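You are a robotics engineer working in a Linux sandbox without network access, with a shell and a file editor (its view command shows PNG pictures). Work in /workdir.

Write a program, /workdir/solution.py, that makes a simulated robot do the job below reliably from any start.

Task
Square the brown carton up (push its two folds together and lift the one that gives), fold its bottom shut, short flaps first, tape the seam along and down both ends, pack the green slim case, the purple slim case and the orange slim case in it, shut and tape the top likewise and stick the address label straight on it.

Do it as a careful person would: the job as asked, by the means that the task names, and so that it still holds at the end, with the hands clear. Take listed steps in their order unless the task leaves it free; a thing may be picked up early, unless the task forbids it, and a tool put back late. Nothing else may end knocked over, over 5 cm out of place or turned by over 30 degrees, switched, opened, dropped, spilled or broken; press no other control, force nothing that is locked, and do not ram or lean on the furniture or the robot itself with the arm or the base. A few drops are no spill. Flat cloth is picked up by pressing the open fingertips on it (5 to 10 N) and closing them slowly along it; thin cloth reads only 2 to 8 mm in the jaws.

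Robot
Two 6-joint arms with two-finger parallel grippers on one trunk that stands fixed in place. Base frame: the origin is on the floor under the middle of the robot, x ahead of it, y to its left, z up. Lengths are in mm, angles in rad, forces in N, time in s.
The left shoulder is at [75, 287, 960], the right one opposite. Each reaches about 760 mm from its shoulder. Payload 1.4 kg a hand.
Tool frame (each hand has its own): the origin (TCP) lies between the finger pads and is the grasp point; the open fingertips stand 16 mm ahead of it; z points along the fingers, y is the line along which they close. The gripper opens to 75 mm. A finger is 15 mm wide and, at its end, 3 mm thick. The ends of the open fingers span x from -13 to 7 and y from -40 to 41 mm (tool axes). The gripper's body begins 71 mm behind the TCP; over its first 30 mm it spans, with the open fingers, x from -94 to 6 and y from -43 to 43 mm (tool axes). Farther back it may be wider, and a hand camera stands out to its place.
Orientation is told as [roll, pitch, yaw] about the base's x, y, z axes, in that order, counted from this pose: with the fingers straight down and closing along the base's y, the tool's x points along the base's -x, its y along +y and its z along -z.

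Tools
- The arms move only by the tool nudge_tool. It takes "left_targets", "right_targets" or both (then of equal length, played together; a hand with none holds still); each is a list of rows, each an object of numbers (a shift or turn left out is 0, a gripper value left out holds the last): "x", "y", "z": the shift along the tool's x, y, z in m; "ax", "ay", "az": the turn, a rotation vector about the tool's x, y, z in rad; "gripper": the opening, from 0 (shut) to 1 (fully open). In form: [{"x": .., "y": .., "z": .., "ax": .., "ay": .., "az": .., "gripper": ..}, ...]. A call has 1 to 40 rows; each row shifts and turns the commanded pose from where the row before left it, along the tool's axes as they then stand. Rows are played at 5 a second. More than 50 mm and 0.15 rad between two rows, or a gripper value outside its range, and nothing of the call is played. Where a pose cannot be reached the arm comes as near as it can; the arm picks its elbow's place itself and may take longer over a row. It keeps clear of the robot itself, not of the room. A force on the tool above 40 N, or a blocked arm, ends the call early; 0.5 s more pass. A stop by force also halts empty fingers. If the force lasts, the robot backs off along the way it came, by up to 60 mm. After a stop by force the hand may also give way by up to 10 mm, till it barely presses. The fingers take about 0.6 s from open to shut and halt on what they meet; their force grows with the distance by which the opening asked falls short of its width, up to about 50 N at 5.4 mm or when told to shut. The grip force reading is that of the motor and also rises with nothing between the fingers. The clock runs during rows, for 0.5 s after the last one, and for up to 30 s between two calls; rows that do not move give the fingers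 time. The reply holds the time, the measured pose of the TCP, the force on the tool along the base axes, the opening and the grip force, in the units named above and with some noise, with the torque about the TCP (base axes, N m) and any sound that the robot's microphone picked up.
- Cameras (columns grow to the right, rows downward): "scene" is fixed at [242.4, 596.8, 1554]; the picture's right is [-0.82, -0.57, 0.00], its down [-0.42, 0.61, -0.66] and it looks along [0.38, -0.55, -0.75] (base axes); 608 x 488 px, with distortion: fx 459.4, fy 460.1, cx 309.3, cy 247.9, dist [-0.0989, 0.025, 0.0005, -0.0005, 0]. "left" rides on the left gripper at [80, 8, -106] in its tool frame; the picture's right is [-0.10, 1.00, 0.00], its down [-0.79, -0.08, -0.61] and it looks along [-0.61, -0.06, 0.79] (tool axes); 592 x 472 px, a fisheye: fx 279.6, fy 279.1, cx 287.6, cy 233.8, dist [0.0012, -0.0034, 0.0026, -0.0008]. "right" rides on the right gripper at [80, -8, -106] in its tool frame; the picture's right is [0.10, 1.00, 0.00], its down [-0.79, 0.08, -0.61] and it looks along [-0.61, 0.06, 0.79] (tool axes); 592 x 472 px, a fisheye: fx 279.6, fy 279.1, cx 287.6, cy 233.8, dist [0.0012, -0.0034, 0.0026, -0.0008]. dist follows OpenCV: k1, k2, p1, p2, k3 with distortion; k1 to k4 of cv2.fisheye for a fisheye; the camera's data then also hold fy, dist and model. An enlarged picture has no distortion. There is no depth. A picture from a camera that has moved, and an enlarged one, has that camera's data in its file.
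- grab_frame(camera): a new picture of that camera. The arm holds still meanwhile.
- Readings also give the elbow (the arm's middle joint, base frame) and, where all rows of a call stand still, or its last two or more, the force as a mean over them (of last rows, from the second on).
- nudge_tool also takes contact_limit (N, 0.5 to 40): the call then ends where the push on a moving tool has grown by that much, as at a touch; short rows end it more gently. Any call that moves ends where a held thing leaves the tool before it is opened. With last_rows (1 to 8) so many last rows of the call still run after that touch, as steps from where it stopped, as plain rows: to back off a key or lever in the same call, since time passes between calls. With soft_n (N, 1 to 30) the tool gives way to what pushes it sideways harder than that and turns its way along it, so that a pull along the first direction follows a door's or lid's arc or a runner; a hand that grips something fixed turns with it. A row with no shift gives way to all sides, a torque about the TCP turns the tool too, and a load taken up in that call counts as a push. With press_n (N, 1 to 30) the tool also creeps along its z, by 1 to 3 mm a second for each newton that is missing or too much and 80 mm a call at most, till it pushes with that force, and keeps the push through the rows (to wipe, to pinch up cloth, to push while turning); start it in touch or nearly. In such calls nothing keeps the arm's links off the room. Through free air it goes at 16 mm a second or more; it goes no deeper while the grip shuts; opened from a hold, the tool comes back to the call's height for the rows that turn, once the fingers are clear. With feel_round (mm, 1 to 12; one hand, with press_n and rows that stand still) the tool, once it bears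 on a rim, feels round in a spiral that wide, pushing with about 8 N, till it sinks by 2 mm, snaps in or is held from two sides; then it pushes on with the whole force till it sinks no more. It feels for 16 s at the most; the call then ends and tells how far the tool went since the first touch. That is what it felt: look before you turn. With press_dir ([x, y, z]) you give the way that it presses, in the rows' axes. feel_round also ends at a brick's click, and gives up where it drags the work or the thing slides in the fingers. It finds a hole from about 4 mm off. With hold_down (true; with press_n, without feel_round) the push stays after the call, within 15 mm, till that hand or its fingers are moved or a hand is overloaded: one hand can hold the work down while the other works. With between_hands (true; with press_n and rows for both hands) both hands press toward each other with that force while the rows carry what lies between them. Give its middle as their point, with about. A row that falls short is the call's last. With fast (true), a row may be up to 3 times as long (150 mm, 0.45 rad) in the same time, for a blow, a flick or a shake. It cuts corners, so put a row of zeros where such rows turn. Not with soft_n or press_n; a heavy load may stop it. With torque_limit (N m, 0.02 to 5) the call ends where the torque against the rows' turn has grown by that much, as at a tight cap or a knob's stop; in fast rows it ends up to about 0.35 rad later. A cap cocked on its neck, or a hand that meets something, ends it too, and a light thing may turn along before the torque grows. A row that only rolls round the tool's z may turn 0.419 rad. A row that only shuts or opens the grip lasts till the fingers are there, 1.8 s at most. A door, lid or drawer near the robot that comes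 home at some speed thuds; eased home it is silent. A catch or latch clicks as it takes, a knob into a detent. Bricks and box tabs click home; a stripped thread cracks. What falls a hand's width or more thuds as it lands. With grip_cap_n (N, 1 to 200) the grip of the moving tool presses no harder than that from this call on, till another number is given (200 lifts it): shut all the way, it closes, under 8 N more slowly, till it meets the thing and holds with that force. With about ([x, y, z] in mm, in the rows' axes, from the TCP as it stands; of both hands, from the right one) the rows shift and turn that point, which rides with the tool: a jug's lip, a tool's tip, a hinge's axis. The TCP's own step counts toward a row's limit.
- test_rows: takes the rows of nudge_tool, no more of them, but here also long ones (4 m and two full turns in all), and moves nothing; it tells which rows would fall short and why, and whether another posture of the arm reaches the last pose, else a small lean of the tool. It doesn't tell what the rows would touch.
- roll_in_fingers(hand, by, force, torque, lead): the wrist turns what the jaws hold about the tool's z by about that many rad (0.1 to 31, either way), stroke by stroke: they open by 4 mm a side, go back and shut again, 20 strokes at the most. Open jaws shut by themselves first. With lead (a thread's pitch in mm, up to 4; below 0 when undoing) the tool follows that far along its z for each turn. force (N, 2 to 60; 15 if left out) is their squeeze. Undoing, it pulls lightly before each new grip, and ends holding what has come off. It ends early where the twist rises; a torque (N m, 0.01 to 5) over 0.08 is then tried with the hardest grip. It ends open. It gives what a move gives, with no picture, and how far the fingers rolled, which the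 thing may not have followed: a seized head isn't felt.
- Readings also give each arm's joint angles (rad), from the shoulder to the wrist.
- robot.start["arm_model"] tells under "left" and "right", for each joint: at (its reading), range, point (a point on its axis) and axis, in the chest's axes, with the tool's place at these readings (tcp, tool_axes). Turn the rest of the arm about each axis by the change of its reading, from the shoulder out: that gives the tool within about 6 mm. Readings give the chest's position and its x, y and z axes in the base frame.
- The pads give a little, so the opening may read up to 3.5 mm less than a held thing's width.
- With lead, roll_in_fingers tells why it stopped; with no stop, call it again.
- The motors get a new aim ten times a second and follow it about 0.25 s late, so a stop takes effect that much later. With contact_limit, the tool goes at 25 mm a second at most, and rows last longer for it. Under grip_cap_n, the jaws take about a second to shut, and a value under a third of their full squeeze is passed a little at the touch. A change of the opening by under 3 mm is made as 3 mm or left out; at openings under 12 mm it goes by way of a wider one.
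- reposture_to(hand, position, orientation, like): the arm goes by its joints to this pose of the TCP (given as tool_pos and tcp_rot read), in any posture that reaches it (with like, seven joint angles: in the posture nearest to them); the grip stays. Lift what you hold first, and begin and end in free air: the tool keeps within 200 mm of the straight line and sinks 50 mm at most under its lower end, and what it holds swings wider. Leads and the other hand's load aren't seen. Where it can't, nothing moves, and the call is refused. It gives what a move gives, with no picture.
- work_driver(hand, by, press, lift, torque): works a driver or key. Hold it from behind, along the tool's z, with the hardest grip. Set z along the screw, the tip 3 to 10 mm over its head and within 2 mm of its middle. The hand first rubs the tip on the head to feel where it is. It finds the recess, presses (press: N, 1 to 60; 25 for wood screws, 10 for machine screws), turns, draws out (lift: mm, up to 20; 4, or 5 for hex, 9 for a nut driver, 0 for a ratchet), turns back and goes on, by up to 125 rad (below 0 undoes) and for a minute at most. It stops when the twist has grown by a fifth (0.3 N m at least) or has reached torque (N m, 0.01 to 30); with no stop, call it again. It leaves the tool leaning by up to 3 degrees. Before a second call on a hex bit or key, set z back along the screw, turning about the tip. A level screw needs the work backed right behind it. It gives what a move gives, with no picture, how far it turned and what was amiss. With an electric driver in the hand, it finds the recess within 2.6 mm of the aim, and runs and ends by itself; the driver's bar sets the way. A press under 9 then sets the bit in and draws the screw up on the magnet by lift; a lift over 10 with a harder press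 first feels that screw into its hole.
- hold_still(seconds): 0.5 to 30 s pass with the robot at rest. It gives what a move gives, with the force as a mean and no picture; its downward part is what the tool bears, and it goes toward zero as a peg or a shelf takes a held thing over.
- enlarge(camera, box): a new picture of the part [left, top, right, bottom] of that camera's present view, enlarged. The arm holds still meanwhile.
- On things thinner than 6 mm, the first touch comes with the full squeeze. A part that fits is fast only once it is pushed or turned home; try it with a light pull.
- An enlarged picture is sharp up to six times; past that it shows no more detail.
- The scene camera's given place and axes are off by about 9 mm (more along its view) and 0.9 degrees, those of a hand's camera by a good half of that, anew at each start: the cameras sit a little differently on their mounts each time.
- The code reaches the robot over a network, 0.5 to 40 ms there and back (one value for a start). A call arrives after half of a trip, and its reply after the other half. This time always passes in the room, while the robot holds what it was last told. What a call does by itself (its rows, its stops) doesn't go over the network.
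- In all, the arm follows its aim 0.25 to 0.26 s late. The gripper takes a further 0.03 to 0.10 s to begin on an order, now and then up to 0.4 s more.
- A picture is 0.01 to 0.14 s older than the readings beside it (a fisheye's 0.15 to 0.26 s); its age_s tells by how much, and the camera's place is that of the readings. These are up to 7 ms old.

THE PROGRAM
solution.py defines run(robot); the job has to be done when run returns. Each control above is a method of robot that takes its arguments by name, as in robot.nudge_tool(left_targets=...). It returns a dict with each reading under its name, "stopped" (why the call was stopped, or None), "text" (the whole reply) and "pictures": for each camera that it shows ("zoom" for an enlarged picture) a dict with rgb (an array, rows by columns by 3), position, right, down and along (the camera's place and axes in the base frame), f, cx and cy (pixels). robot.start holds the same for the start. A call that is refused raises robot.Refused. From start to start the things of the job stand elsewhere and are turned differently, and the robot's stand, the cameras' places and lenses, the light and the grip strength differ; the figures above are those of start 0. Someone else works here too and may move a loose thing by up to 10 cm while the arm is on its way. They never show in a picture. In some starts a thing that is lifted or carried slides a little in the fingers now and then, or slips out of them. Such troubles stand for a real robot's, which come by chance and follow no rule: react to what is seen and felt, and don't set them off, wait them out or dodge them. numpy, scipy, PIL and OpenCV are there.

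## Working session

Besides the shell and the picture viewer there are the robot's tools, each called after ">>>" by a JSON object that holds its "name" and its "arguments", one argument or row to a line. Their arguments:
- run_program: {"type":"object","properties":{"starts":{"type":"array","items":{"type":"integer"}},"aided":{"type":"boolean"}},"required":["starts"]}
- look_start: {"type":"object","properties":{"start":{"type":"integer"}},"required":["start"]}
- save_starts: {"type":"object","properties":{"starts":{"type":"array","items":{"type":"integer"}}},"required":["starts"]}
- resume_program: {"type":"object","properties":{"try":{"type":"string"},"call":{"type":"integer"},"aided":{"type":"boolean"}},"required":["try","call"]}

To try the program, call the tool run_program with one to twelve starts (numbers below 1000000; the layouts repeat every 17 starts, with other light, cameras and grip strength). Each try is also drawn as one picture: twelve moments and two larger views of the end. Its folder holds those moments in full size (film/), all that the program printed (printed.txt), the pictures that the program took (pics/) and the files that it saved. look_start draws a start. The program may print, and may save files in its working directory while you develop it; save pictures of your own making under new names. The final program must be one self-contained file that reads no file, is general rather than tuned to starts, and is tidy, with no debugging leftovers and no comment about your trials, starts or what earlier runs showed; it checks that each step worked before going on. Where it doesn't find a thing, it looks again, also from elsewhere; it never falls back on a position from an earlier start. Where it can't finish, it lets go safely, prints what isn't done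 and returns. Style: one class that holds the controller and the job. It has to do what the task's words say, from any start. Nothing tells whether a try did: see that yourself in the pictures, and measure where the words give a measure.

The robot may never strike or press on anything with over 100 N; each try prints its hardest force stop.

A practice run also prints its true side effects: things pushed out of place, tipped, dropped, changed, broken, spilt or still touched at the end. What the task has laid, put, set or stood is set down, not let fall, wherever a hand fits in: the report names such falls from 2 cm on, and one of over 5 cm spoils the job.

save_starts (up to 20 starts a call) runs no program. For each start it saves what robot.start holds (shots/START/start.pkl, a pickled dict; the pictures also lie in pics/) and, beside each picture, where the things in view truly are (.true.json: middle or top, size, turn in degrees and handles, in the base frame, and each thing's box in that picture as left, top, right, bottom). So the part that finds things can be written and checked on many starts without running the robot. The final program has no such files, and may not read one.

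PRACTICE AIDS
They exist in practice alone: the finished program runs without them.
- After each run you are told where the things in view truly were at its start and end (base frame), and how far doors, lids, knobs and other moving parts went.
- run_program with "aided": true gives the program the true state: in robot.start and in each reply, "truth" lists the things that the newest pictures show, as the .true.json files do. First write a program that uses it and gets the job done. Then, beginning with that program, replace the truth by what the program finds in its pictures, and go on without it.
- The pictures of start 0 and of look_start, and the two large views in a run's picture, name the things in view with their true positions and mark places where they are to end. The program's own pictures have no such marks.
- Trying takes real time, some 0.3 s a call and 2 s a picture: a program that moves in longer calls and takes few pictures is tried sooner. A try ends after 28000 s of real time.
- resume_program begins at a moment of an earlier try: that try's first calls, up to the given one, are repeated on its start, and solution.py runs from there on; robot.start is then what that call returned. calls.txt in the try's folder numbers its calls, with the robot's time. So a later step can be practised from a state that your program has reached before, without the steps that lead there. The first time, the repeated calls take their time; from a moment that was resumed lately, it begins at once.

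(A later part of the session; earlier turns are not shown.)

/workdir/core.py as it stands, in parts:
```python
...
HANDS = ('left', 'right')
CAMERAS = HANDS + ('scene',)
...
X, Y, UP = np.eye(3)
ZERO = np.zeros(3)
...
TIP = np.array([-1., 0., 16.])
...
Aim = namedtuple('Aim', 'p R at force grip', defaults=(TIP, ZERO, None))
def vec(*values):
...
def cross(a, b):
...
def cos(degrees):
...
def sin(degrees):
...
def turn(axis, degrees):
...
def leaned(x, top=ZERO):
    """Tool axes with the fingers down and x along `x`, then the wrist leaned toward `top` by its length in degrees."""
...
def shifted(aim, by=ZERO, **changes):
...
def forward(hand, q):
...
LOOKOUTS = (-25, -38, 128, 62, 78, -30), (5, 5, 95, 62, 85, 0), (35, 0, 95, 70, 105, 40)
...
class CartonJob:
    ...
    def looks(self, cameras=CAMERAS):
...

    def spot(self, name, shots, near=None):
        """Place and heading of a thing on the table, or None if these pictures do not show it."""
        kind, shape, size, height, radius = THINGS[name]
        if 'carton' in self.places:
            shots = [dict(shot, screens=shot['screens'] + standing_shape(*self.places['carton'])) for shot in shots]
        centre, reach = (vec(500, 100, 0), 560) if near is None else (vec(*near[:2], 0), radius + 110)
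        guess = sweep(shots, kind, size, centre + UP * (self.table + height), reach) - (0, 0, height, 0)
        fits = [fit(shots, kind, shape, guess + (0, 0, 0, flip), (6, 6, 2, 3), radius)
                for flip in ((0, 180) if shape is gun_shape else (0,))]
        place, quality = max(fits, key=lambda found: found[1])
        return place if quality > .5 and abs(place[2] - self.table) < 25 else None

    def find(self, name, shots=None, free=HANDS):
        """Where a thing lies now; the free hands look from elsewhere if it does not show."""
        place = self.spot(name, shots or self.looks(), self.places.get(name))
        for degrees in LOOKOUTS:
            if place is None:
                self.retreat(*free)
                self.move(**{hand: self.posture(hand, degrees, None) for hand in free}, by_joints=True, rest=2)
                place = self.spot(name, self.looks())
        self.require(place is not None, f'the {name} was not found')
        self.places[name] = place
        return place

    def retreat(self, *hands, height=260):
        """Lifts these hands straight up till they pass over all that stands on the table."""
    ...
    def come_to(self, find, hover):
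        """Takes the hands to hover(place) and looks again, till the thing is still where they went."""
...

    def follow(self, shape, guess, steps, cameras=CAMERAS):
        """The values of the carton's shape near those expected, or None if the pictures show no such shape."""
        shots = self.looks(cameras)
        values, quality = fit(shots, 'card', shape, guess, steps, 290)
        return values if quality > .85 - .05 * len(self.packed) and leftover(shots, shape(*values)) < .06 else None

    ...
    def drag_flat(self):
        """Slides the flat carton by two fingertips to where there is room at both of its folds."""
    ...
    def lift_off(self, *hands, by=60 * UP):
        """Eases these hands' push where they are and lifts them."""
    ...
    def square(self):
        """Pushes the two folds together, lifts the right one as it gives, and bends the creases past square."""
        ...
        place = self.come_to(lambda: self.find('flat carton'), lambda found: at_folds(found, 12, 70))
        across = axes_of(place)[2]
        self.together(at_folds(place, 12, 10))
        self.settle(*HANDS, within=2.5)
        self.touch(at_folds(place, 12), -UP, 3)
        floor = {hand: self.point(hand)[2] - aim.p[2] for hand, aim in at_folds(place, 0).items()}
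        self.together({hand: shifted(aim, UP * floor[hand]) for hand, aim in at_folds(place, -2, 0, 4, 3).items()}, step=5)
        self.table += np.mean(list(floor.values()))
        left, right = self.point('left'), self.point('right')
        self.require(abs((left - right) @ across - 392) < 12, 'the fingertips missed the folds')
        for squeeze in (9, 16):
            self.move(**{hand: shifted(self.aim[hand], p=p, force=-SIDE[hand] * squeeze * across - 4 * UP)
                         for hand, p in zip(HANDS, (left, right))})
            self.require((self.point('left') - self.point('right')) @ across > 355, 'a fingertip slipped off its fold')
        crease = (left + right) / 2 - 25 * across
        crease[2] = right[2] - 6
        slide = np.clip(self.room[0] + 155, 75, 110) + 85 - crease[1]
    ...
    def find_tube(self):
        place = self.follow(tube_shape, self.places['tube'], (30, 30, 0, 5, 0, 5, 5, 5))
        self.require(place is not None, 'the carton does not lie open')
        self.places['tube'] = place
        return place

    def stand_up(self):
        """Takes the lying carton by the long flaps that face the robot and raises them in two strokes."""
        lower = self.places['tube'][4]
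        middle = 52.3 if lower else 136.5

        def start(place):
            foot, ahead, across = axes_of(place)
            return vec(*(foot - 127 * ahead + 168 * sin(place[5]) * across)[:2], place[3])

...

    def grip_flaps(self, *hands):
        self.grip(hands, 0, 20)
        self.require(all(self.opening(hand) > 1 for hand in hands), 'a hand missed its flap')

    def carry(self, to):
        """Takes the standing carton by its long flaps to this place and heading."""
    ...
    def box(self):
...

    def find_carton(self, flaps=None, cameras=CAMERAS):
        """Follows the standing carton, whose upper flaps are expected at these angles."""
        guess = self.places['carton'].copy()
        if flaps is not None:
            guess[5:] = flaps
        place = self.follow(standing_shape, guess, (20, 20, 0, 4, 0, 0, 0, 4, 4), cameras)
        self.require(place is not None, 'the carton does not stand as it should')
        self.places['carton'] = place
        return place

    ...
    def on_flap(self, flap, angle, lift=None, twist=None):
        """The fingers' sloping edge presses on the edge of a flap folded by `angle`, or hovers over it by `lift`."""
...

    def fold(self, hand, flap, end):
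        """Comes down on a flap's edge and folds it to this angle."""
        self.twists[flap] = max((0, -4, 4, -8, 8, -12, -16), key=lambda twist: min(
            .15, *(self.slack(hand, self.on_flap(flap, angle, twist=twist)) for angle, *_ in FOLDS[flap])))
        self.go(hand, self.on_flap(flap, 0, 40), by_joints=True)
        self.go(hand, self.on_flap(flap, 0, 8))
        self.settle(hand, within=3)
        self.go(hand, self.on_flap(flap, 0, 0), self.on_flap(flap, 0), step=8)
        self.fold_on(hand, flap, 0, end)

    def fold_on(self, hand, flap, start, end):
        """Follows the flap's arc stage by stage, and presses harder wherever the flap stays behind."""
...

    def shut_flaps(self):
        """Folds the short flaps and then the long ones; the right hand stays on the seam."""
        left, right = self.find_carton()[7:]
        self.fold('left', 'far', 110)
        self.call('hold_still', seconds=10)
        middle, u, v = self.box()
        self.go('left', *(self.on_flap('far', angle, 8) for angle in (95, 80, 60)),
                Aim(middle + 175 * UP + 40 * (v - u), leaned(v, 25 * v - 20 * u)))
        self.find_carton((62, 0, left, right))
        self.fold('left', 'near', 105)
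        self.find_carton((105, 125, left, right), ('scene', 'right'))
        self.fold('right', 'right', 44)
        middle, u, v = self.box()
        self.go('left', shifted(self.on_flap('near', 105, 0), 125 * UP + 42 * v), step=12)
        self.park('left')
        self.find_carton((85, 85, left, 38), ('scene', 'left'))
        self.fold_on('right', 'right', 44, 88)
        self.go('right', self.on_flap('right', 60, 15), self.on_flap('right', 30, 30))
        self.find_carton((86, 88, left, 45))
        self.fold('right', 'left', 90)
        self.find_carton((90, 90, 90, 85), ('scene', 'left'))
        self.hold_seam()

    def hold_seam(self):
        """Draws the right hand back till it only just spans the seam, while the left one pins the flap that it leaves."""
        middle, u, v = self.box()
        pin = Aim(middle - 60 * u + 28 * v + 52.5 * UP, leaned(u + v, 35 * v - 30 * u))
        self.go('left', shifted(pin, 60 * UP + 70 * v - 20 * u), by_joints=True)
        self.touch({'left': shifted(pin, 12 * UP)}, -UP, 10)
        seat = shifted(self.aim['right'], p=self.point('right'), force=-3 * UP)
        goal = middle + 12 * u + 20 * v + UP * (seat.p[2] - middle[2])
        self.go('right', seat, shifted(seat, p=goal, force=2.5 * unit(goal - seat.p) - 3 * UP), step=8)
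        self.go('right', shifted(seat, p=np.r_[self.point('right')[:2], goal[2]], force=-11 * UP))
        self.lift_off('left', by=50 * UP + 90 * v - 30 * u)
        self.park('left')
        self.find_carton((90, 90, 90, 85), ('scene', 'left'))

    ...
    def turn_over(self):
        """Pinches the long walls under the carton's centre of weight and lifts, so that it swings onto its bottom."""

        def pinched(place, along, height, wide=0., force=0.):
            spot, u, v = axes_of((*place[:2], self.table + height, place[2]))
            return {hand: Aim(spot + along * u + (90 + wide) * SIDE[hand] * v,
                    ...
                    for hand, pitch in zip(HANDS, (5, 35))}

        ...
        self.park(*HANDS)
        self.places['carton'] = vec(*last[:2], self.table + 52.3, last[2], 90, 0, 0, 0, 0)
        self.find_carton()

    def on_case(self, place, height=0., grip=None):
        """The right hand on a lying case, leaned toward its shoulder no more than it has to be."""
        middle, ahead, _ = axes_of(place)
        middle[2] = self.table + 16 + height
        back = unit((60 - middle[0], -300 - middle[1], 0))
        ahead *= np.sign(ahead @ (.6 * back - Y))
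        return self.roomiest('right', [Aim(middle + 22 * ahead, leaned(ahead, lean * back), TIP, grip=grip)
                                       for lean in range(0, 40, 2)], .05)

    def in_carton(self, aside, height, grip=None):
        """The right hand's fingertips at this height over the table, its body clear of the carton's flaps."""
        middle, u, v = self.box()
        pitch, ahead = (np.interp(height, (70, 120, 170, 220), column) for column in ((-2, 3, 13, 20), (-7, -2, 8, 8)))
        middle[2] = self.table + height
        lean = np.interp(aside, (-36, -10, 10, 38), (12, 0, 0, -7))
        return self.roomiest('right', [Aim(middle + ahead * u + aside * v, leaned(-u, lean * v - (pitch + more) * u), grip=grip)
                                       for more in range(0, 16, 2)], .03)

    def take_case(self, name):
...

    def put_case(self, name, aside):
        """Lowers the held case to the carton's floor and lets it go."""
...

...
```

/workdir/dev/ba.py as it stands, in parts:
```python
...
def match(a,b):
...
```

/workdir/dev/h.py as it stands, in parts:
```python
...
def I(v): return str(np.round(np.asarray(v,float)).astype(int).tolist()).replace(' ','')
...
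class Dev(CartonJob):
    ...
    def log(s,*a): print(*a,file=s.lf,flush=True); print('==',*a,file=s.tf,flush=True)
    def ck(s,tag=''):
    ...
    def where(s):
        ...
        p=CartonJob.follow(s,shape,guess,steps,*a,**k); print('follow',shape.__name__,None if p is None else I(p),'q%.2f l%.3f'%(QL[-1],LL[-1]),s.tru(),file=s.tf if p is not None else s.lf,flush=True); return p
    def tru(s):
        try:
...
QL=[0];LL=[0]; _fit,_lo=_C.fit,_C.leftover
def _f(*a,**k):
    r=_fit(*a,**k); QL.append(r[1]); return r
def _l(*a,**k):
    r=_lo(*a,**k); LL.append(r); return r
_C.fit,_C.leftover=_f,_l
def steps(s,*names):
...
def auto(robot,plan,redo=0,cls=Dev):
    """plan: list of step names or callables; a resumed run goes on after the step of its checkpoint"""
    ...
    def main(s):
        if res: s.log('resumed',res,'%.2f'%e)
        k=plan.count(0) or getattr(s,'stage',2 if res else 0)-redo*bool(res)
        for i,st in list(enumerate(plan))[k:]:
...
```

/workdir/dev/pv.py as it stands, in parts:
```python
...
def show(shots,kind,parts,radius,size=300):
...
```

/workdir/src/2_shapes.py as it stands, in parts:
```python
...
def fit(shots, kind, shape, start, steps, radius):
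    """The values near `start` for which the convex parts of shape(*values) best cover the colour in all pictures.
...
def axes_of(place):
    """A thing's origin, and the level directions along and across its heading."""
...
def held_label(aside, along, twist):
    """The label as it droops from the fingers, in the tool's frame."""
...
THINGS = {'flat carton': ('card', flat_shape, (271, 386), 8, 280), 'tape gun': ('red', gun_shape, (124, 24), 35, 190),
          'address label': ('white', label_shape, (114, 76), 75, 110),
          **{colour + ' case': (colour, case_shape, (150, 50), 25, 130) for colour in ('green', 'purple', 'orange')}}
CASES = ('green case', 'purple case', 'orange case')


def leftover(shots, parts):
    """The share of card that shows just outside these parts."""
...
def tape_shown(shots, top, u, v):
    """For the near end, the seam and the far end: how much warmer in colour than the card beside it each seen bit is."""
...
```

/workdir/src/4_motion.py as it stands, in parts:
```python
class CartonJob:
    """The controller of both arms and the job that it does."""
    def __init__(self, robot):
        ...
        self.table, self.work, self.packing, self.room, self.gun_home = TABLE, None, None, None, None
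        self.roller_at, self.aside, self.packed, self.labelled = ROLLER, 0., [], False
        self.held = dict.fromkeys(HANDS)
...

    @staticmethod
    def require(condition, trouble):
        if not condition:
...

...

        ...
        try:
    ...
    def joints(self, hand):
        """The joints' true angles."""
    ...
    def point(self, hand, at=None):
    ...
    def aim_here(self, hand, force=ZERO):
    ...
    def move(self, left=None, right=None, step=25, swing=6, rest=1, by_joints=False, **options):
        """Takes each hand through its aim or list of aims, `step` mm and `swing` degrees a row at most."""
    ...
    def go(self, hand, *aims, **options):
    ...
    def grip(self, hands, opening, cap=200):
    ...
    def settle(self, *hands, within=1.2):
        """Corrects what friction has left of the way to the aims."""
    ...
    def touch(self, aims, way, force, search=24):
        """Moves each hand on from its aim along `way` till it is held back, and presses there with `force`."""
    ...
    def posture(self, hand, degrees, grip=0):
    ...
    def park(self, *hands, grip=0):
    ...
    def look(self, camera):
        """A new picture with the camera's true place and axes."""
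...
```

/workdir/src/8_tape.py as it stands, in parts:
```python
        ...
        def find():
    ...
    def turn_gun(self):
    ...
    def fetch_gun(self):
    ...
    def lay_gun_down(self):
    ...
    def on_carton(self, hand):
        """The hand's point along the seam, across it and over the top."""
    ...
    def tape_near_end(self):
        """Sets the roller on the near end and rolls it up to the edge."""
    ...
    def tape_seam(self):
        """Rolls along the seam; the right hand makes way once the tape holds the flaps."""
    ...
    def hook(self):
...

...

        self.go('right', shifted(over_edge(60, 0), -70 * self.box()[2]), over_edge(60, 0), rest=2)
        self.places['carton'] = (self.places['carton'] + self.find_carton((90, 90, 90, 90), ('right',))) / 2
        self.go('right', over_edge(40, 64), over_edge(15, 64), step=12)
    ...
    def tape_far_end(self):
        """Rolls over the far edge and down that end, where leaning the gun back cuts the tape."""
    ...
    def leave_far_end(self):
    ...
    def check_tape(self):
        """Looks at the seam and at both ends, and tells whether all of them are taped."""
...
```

```bash
cd /workdir; cat > src/91_label.py <<'E'

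    # ---- Labelling ----

    @staticmethod
    def pinch(p, ahead, pitch, grip=None):
        """The right hand's fingertips at p, one above the other, pointing ahead and down by `pitch`."""
        z, x = ahead * cos(pitch) - UP * sin(pitch), cross(ahead, UP)
        return Aim(p, np.column_stack([x, cross(z, x), z]), grip=grip)

    def at_feeder(self, back, up, pitch=20, grip=None):
        """The right hand at the end of the label that stands out from its feeder."""
        middle, ahead, _ = axes_of(self.places['address label'])
        middle[2] = self.table + 75 + up
        return self.pinch(middle - (42 + back) * ahead, ahead, pitch, grip)

    def on_label(self, along, aside, height):
        middle, u, v = self.box()
        return Aim(middle + along * u + (43 + aside) * v + (52.5 + height) * UP, leaned(v, 15 * v - 8 * u), grip=0)

    def take_label(self):
        """Pinches the label's free end and peels it off."""
        self.come_to(lambda: self.find('address label'), lambda _: {'right': self.at_feeder(40, 60, 45, 30)})
        self.go('right', self.at_feeder(35, 8, 25))
        self.settle('right', within=2)
        self.go('right', self.at_feeder(0, 0), step=10)
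        self.settle('right', within=2)
        self.grip(['right'], 0)
        self.held['right'] = 'address label'
        self.go('right', *(self.at_feeder(*stage) for stage in ((0, 12), (5, 40, 25), (15, 80, 30), (25, 130, 30))), step=8)

    def put_label_back(self):
        self.go('right', self.at_feeder(0, 130, 30), by_joints=True)
        self.go('right', self.at_feeder(0, 50, 25), self.at_feeder(0, 4), step=8)
        self.grip(['right'], 20)
        self.go('right', self.at_feeder(40, 4), self.at_feeder(40, 130, 45), step=10)

    def lay_label(self):
        """Sees how the label sits in the fingers, and lays it along the seam on the left flap, far end first."""
        aside = along = twist = 0.

        def over_place(back, height, grip=None):
            middle, u, v = self.box()
            aim = self.pinch(middle - (42 + back) * u + 43 * v + (52.5 + height) * UP, u, 30, grip)
            return aim._replace(R=aim.R @ turn(Y, -twist), at=TIP + (aside, 0, along))

        self.find_carton(SHUT, cameras=('scene', 'left'))
        self.go('right', shifted(over_place(0, 115), -130 * self.box()[2]), over_place(0, 95))
        self.find_carton(cameras=('scene', 'left'))
        p, R = forward('right', self.joints('right'))
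        (aside, along, twist), quality = fit([self.look('scene')], 'white', lambda *sits: [held_label(*sits) @ R.T + p],
                                             ZERO, (4, 4, 3), 110)
        if quality < .5:
            self.held['right'] = None
            raise RuntimeError('the label is not in the fingers')
        self.go('right', over_place(-12, 80))
        self.settle('right', within=1.5)
        self.go('right', over_place(-14, 58), over_place(-4, 35), over_place(0, 14), step=8)
        self.go('left', self.on_label(35, 30, 70), by_joints=True)
        self.touch({'left': self.on_label(35, 0, 10)}, -UP, 6)
        self.go('right', over_place(0, 19, 14), rest=4)
        self.held['right'], self.labelled = None, True
        self.go('right', over_place(15, 16), over_place(40, 16), step=6)
        self.go('right', over_place(50, 60), shifted(over_place(30, 120), -120 * self.box()[2]))
        self.lift_off('left')
        self.park('right')

    def press_label(self):
        """Presses the label down all over, from its middle line outward."""
        self.go('left', self.on_label(35, 0, 60), by_joints=True)
        self.touch({'left': self.on_label(35, 0, 10)}, -UP, 6)
        top = self.on_carton('left')[2]
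        self.lift_off('left', by=15 * UP)
        for aside, way in (0, -1), (-26, 1), (26, -1):
            dabs = [self.on_label(way * along, aside, top) for along in (-45, -22, 0, 22, 45)]
            self.go('left', *(shifted(dab, up * UP, force=-force * UP) for dab in dabs
                              for up, force in ((12, 0), (0, 0), (0, 7), (0, 7), (0, 0), (12, 0))), step=12)
        self.retreat('left')
        self.park('left')

    def label_is_on(self):
        """Looks whether the label lies on the carton's top, in line with its edges."""
        carton = self.find_carton(SHUT)
        middle, u, v = self.box()
        start = np.r_[middle + 43 * v - 22.5 * UP, carton[3]]
        place, quality = fit(self.looks(), 'white', label_shape, start, (10, 10, 0, 3), 130)
        return quality > .6 and abs(place[3] - carton[3]) < 8 and (abs((place[:3] - middle) @ np.c_[u, v]) < (56, 54)).all()

    def label(self):
        if not self.labelled:
            self.take_label()
            self.lay_label()
        self.press_label()
        self.require(self.label_is_on(), 'the label does not lie straight on the carton')
E
cat > /tmp/e.py <<'E'
import re,glob
def sub(p,*pairs):
    p='/workdir/src/'+p; s=open(p).read()
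    for a,b in zip(pairs[::2],pairs[1::2]):
        if isinstance(a,tuple):
            i=s.index(a[0]); j=s.index(a[1],i) if a[1] else len(s); s=s[:i]+b+s[j:]
        else:
            assert a in s,(p,a[:70]); s=s.replace(a,b)
    open(p,'w').write(s)
E
cp /tmp/e.py dev/e.py; cd dev; python3 - <<'E'
from e import *
sub('90_pack.py',("    def put_case",None),'''    def put_case_back(self, name):
        place = self.places[name]
        self.go('right', self.on_case(place, 120), by_joints=True)
        self.go('right', self.on_case(place, 25), self.on_case(place, -2), step=10)
        self.grip(['right'], 68)
        self.go('right', self.on_case(place, 110))

    def put_case(self, name, aside):
        """Lowers the held case to the carton's floor and lets it go."""
        _, u, v = self.box()
        self.go('right', shifted(self.in_carton(0, 255), -200 * v - 40 * u), by_joints=True)
        earlier = self.places['carton']
        if (abs(self.find_carton(cameras=('scene', 'left')) - earlier)[:4] < (8, 8, 1, 3)).all():
            self.places['carton'] = earlier
        self.go('right', *(self.in_carton(aside, height) for height in (255, 220, 170, 120, 80)), step=15)
        self.settle('right', within=1.5)
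        for nudge in (0, 5, -5, 10, -10):
            self.go('right', self.in_carton(aside + nudge, 55), self.in_carton(aside + nudge, 21), step=6)
            if self.point('right')[2] < self.table + 38:
                break
        self.require(self.point('right')[2] < self.table + 38, f'the {name} did not reach the floor')
        self.held['right'] = None
        self.aim_here('right')
        self.grip(['right'], 62 if len(self.packed) < 2 else 56)
        self.leave_carton()

    def leave_carton(self):
        """Takes the right hand up out of the carton, if it is in it."""
        along, aside, _ = self.on_carton('right')
        heights = [height for height in (62, 120, 170, 220) if self.table + height > self.point('right')[2]]
        if abs(along) < 100 and abs(aside) < 75 and heights:
            self.go('right', *(self.in_carton(aside, height, None if self.held['right'] or height < 100 else 0)
                               for height in heights), step=14)

    def look_inside(self):
        """Notes which cases lie on the carton's floor, and how far to the left of its middle."""
        self.go('right', self.in_carton(0, 255, 0), by_joints=True)
        self.go('right', self.in_carton(0, 225), rest=2)
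        shot, (middle, u, v) = self.look('right'), self.box()
        floor, self.packed = self.table + 7, {}
        starts = [np.r_[(middle + 15 * u + aside * v)[:2], floor, self.places['carton'][3]] for aside in (-55, 0, 55)]
        for name in CASES:
            place, quality = max((fit([shot], THINGS[name][0], case_shape, start, (8, 8, 5, 4), 130) for start in starts),
                                 key=lambda found: found[1])
            if quality > .5 and abs((place[:3] - middle) @ v) < 75:
                self.require(place[2] < floor + 22, f'the {name} does not lie on the floor of the carton')
                self.packed[name] = (place[:3] - middle) @ v
        return sorted(self.packed.values())

    def spread_cases(self, aside):
        """Opens the fingers between the two packed cases, so that the third one fits there."""
        self.go('right', *(self.in_carton(aside, height, 0) for height in (170, 120, 55)))
        self.settle('right', within=2)
        self.go('right', self.in_carton(aside, 19), step=8)
        self.require(self.point('right')[2] < self.table + 34, 'the fingers found no gap between the cases')
        self.go('right', *(self.in_carton(0, 21, opening) for opening in (20, 35, 48, 56)), rest=4)
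        self.grip(['right'], 45)
        self.leave_carton()

    def pack(self):
        """Lays a case along each long wall and the third one between them."""
        self.carry(self.packing)
        for _ in range(7):
            taken = self.look_inside()
            if len(taken) == 3:
                return self.park('right')
            if len(taken) == 2 and taken[1] - taken[0] < 111:
                self.spread_cases(np.mean(taken))
                continue
            name = next(name for name in CASES if name not in self.packed)
            self.park('right')
            self.take_case(name)
            self.put_case(name, np.mean(taken) if len(taken) == 2 else -36 if taken and taken[0] > 0 else 38)
        raise RuntimeError('the cases did not all go in')
''','''last[2], 90, 0, 0, 0, 0)
        self.find_carton()
''','''last[2], 90, 0, 0, 0, 0)

    def tape_is_up(self):
        middle, u, v = self.box()
        seam = tape_shown([self.look('scene')], np.r_[middle[:2], self.table + 189], u, v)[1]
        return len(seam) > 3 and np.median(seam) > .4

    def set_upright(self):
        """Turns the carton onto its taped bottom, from whichever side it stands or lies on."""
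        if not self.lies_open(90):
            self.places['carton'][[2, 4]] = self.table + 136.5, 0
            self.find_carton(SHUT)
            if self.tape_is_up():
                self.turn_over()
        if self.lies_open(90):
            self.stand_up()
        self.places['carton'][[2, 4]] = self.table + 52.3, 90
        self.find_carton(OPEN)
        self.require(not self.tape_is_up(), 'the carton did not turn over')
''')
sub('4_motion.py',"ROLLER, 0., [], False","ROLLER, 0., {}, False")
sub('5_find.py','''                self.retreat(*free)
                self.move(**{hand: self.posture(hand, degrees, None) for hand in free}, by_joints=True, rest=2)
                place = self.spot(name, self.looks())
''','''                place = self.spot(name, self.looks_from(degrees, free))
''','    def spot(self','''    def looks_from(self, degrees, free=HANDS):
        self.retreat(*free)
        self.move(**{hand: self.posture(hand, degrees, None) for hand in free}, by_joints=True, rest=2)
        return self.looks()

    def spot(self''',("    def follow",None),'''    def match(self, shape, guesses, steps, shots):
        """The values of the carton's shape near one of the guesses, or None if the pictures show no such shape."""
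        fits = [fit(shots, 'card', shape, guess, steps, 290) for guess in guesses]
        fits = [(values, quality, leftover(shots, shape(*values))) for values, quality in fits]
        values, quality, left = max(fits, key=lambda found: found[1] - 2 * found[2])
        return values if quality > .85 - .05 * len(self.packed) and left < .06 else None

    def follow(self, shape, guesses, steps, cameras=CAMERAS):
        """Matches the carton's shape; if both hands are free, they look from elsewhere where it does not show."""
        values = self.match(shape, guesses, steps, self.looks(cameras))
        for degrees in LOOKOUTS[:2]:
            if values is None and cameras == CAMERAS:
                values = self.match(shape, guesses, steps, self.looks_from(degrees))
        self.require(values is not None, 'the carton is not as it should be')
        return values
''')
sub('6_open.py',("        place = self.follow(tube_shape","    def stand_up"),'''        self.places['tube'] = self.follow(tube_shape, [self.places['tube']], TUBE_STEPS)
        return self.places['tube']

    def lies_open(self, lower):
        """Whether the carton lies on a short wall, with its far flaps at this angle."""
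        x, y, _, angle = self.places.get('carton', self.places['tube'])[:4]
        guesses = [vec(x + ahead, y, self.table, angle, lower, 0, 0, 0) for ahead in (0, 80)]
        place = self.match(tube_shape, guesses, TUBE_STEPS, self.looks())
        if place is not None:
            self.places['tube'] = place
        return place is not None

''','    def grip_flaps','''    def set_up(self):
        if 'tube' not in self.places:
            self.drag_flat()
            self.square()
        if 'carton' not in self.places or self.lies_open(0):
            self.stand_up()
        self.find_carton()

    def grip_flaps''')
sub('2_shapes.py',"CASES = ('green case', 'purple case', 'orange case')\n","CASES = ('green case', 'purple case', 'orange case')\nOPEN, SHUT = (0, 0, 0, 0), (90, 90, 90, 90)\nTUBE_STEPS, STANDING_STEPS = (30, 30, 0, 5, 0, 5, 5, 5), (20, 20, 0, 4, 0, 0, 0, 4, 4)\n")
for p in glob.glob('/workdir/src/*.py'):
    s=open(p).read()
    s=re.sub(r"(find_carton\(\([^)]*\)), \(('[a-z', ]*)\)\)",r"\1, cameras=(\2))",s)
    s=s.replace("find_carton((90, 90, 90, 90)","find_carton(SHUT")
    open(p,'w').write(s)
sub('7_close.py',("    def find_carton","    @staticmethod\n    def skid"),'''    def find_carton(self, *flaps, cameras=CAMERAS):
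        """Follows the standing carton, whose upper flaps are as before, or else at one of these sets of angles."""
        guesses = [np.r_[self.places['carton'][:5], angles] for angles in flaps or [self.places['carton'][5:]]]
        self.places['carton'] = self.follow(standing_shape, guesses, STANDING_STEPS, cameras)
        return self.places['carton']

''',("    def shut_flaps","        left, right ="),'''    def fold_short_flaps(self):
        """Folds both short flaps, and the right long one over them to keep them down."""
''',("        self.fold('right', 'left', 90)","    def hold_seam"),'''
    def fold_last_flap(self):
        """Folds the left long flap, which takes the right one along; the right hand stays on the seam."""
        bent = int(min(self.places['carton'][7], 88))
        self.fold('right', 'left', 90, bent if bent > 15 else 0)
        self.find_carton((90, 90, 90, 85), cameras=('scene', 'left'))

''',"def fold(self, hand, flap, end):","def fold(self, hand, flap, end, start=0):","self.on_flap(flap, 0","self.on_flap(flap, start","self.fold_on(hand, flap, 0, end)","self.fold_on(hand, flap, start, end)")
open('/workdir/src/8_tape.py','a').write('''
    def seal(self):
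        """Folds the upper flaps shut and tapes them, from whatever state they are in."""
        self.turn_gun()
        left, right = self.find_carton(OPEN, (60, 60, 0, 0), (88, 88, 47, 47), SHUT)[7:]
        if min(left, right) > 75 and self.check_tape():
            return
        if max(left, right) < 25:
            self.carry(self.work)
            self.fold_short_flaps()
        self.fold_last_flap()
        self.hold_seam()
        self.fetch_gun()
        self.tape_near_end()
        self.tape_seam()
        self.tape_far_end()
        self.leave_far_end()
        self.lay_gun_down()
        self.require(self.check_tape(), 'the tape has a gap')
''')
E
cd /workdir; python3 - <<'E'
p='dev/h.py'; s=open(p).read()
a=s.index("    def follow(s"); b=s.index("    def tru(s)")
s=s[:a]+'''    def match(s,shape,g,*a,**k):
        p=CartonJob.match(s,shape,g,*a,**k); print('follow#%d'%s.n,shape.__name__,None if p is None else I(p),'q',np.round(QL[-len(g):],2).tolist(),'l',np.round(LL[-len(g):],2).tolist(),s.tru(),file=s.tf if p is not None or 'lies_open' in s.where() else s.lf,flush=True); return p
'''+s[b:]
s=s.replace("QL.append(r[1])","QL.append(float(r[1]))").replace("LL.append(r)","LL.append(float(r))")
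s+='''
def _w(name,ck=True):
    f=getattr(Dev,name)
    def g(s,*a,**k):
        s.nopics=name=='calibrate'
        try: r=f(s,*a,**k)
        except RuntimeError as e:
            if not getattr(e,'seen',0): e.seen=1; s.log('ERR #%d'%s.n,e,[f'{x.name}:{x.lineno}' for x in traceback.extract_tb(e.__traceback__)[1:] if x.name not in('g','require')],s.tru())
            raise
        if ck: s.ck(name+('' if r is None else '='+str(r))+' '+s.tru())
        else: print('--',name,r,file=s.tf)
        return r
    setattr(Dev,name,g)
for _n in 'calibrate set_up seal set_upright pack label let_go'.split(): _w(_n)
for _n in 'take_stock drag_flat square stand_up carry slide_gun fold_short_flaps hold_seam tape_near_end tape_seam tape_far_end lay_gun_down check_tape turn_over look_inside take_case put_case take_label lay_label label_is_on tape_is_up'.split(): _w(_n,False)
def full(robot,first=0,pre=None,last=99):
    """the whole job, or from step `first` of a resumed run"""
    def job(s):
        if pre: pre(s)
        st=s.steps(); s.steps=lambda:dict(list(st.items())[first:last]); 
        try: s.run()
        finally: del s.steps
    auto(robot,[job] if not first else [0,job])
SKIP=SKIP+('steps',)
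'''
s=s.replace("k=plan.count(0) or getattr(s,'stage',2 if res else 0)-redo*bool(res)","k=plan.count(0)")
open(p,'w').write(s)
E
cat > solution.py <<'E'
import sys; sys.path.insert(0,'/workdir/dev')
from h import *
def run(robot): full(robot)
E
python3 dev/build.py; python3 -m pyflakes core.py 2>&1 | head; sed -n 58,90p src/7_close.py
```

```text
python3.13: No module named pyflakes
    def fold_short_flaps(self):
        """Folds both short flaps, and the right long one over them to keep them down."""
        left, right = self.find_carton()[7:]
        self.fold('left', 'far', 110)
        self.call('hold_still', seconds=10)
        middle, u, v = self.box()
        self.go('left', *(self.on_flap('far', angle, 8) for angle in (95, 80, 60)),
                Aim(middle + 175 * UP + 40 * (v - u), leaned(v, 25 * v - 20 * u)))
        self.find_carton((62, 0, left, right))
        self.fold('left', 'near', 105)
        self.find_carton((105, 125, left, right), cameras=('scene', 'right'))
        self.fold('right', 'right', 44)
        middle, u, v = self.box()
        self.go('left', shifted(self.on_flap('near', 105, 0), 125 * UP + 42 * v), step=12)
        self.park('left')
        self.find_carton((85, 85, left, 38), cameras=('scene', 'left'))
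        self.fold_on('right', 'right', 44, 88)
        self.go('right', self.on_flap('right', 60, 15), self.on_flap('right', 30, 30))
        self.find_carton((86, 88, left, 45))

    def fold_last_flap(self):
        """Folds the left long flap, which takes the right one along; the right hand stays on the seam."""
        bent = int(min(self.places['carton'][7], 88))
        self.fold('right', 'left', 90, bent if bent > 15 else 0)
        self.find_carton((90, 90, 90, 85), cameras=('scene', 'left'))

    def hold_seam(self):
        """Draws the right hand back till it only just spans the seam, while the left one pins the flap that it leaves."""
        middle, u, v = self.box()
        pin = Aim(middle - 60 * u + 28 * v + 52.5 * UP, leaned(u + v, 35 * v - 30 * u))
        self.go('left', shifted(pin, 60 * UP + 70 * v - 20 * u), by_joints=True)
        self.touch({'left': shifted(pin, 12 * UP)}, -UP, 10)
        seat = shifted(self.aim['right'], p=self.point('right'), force=-3 * UP)
```

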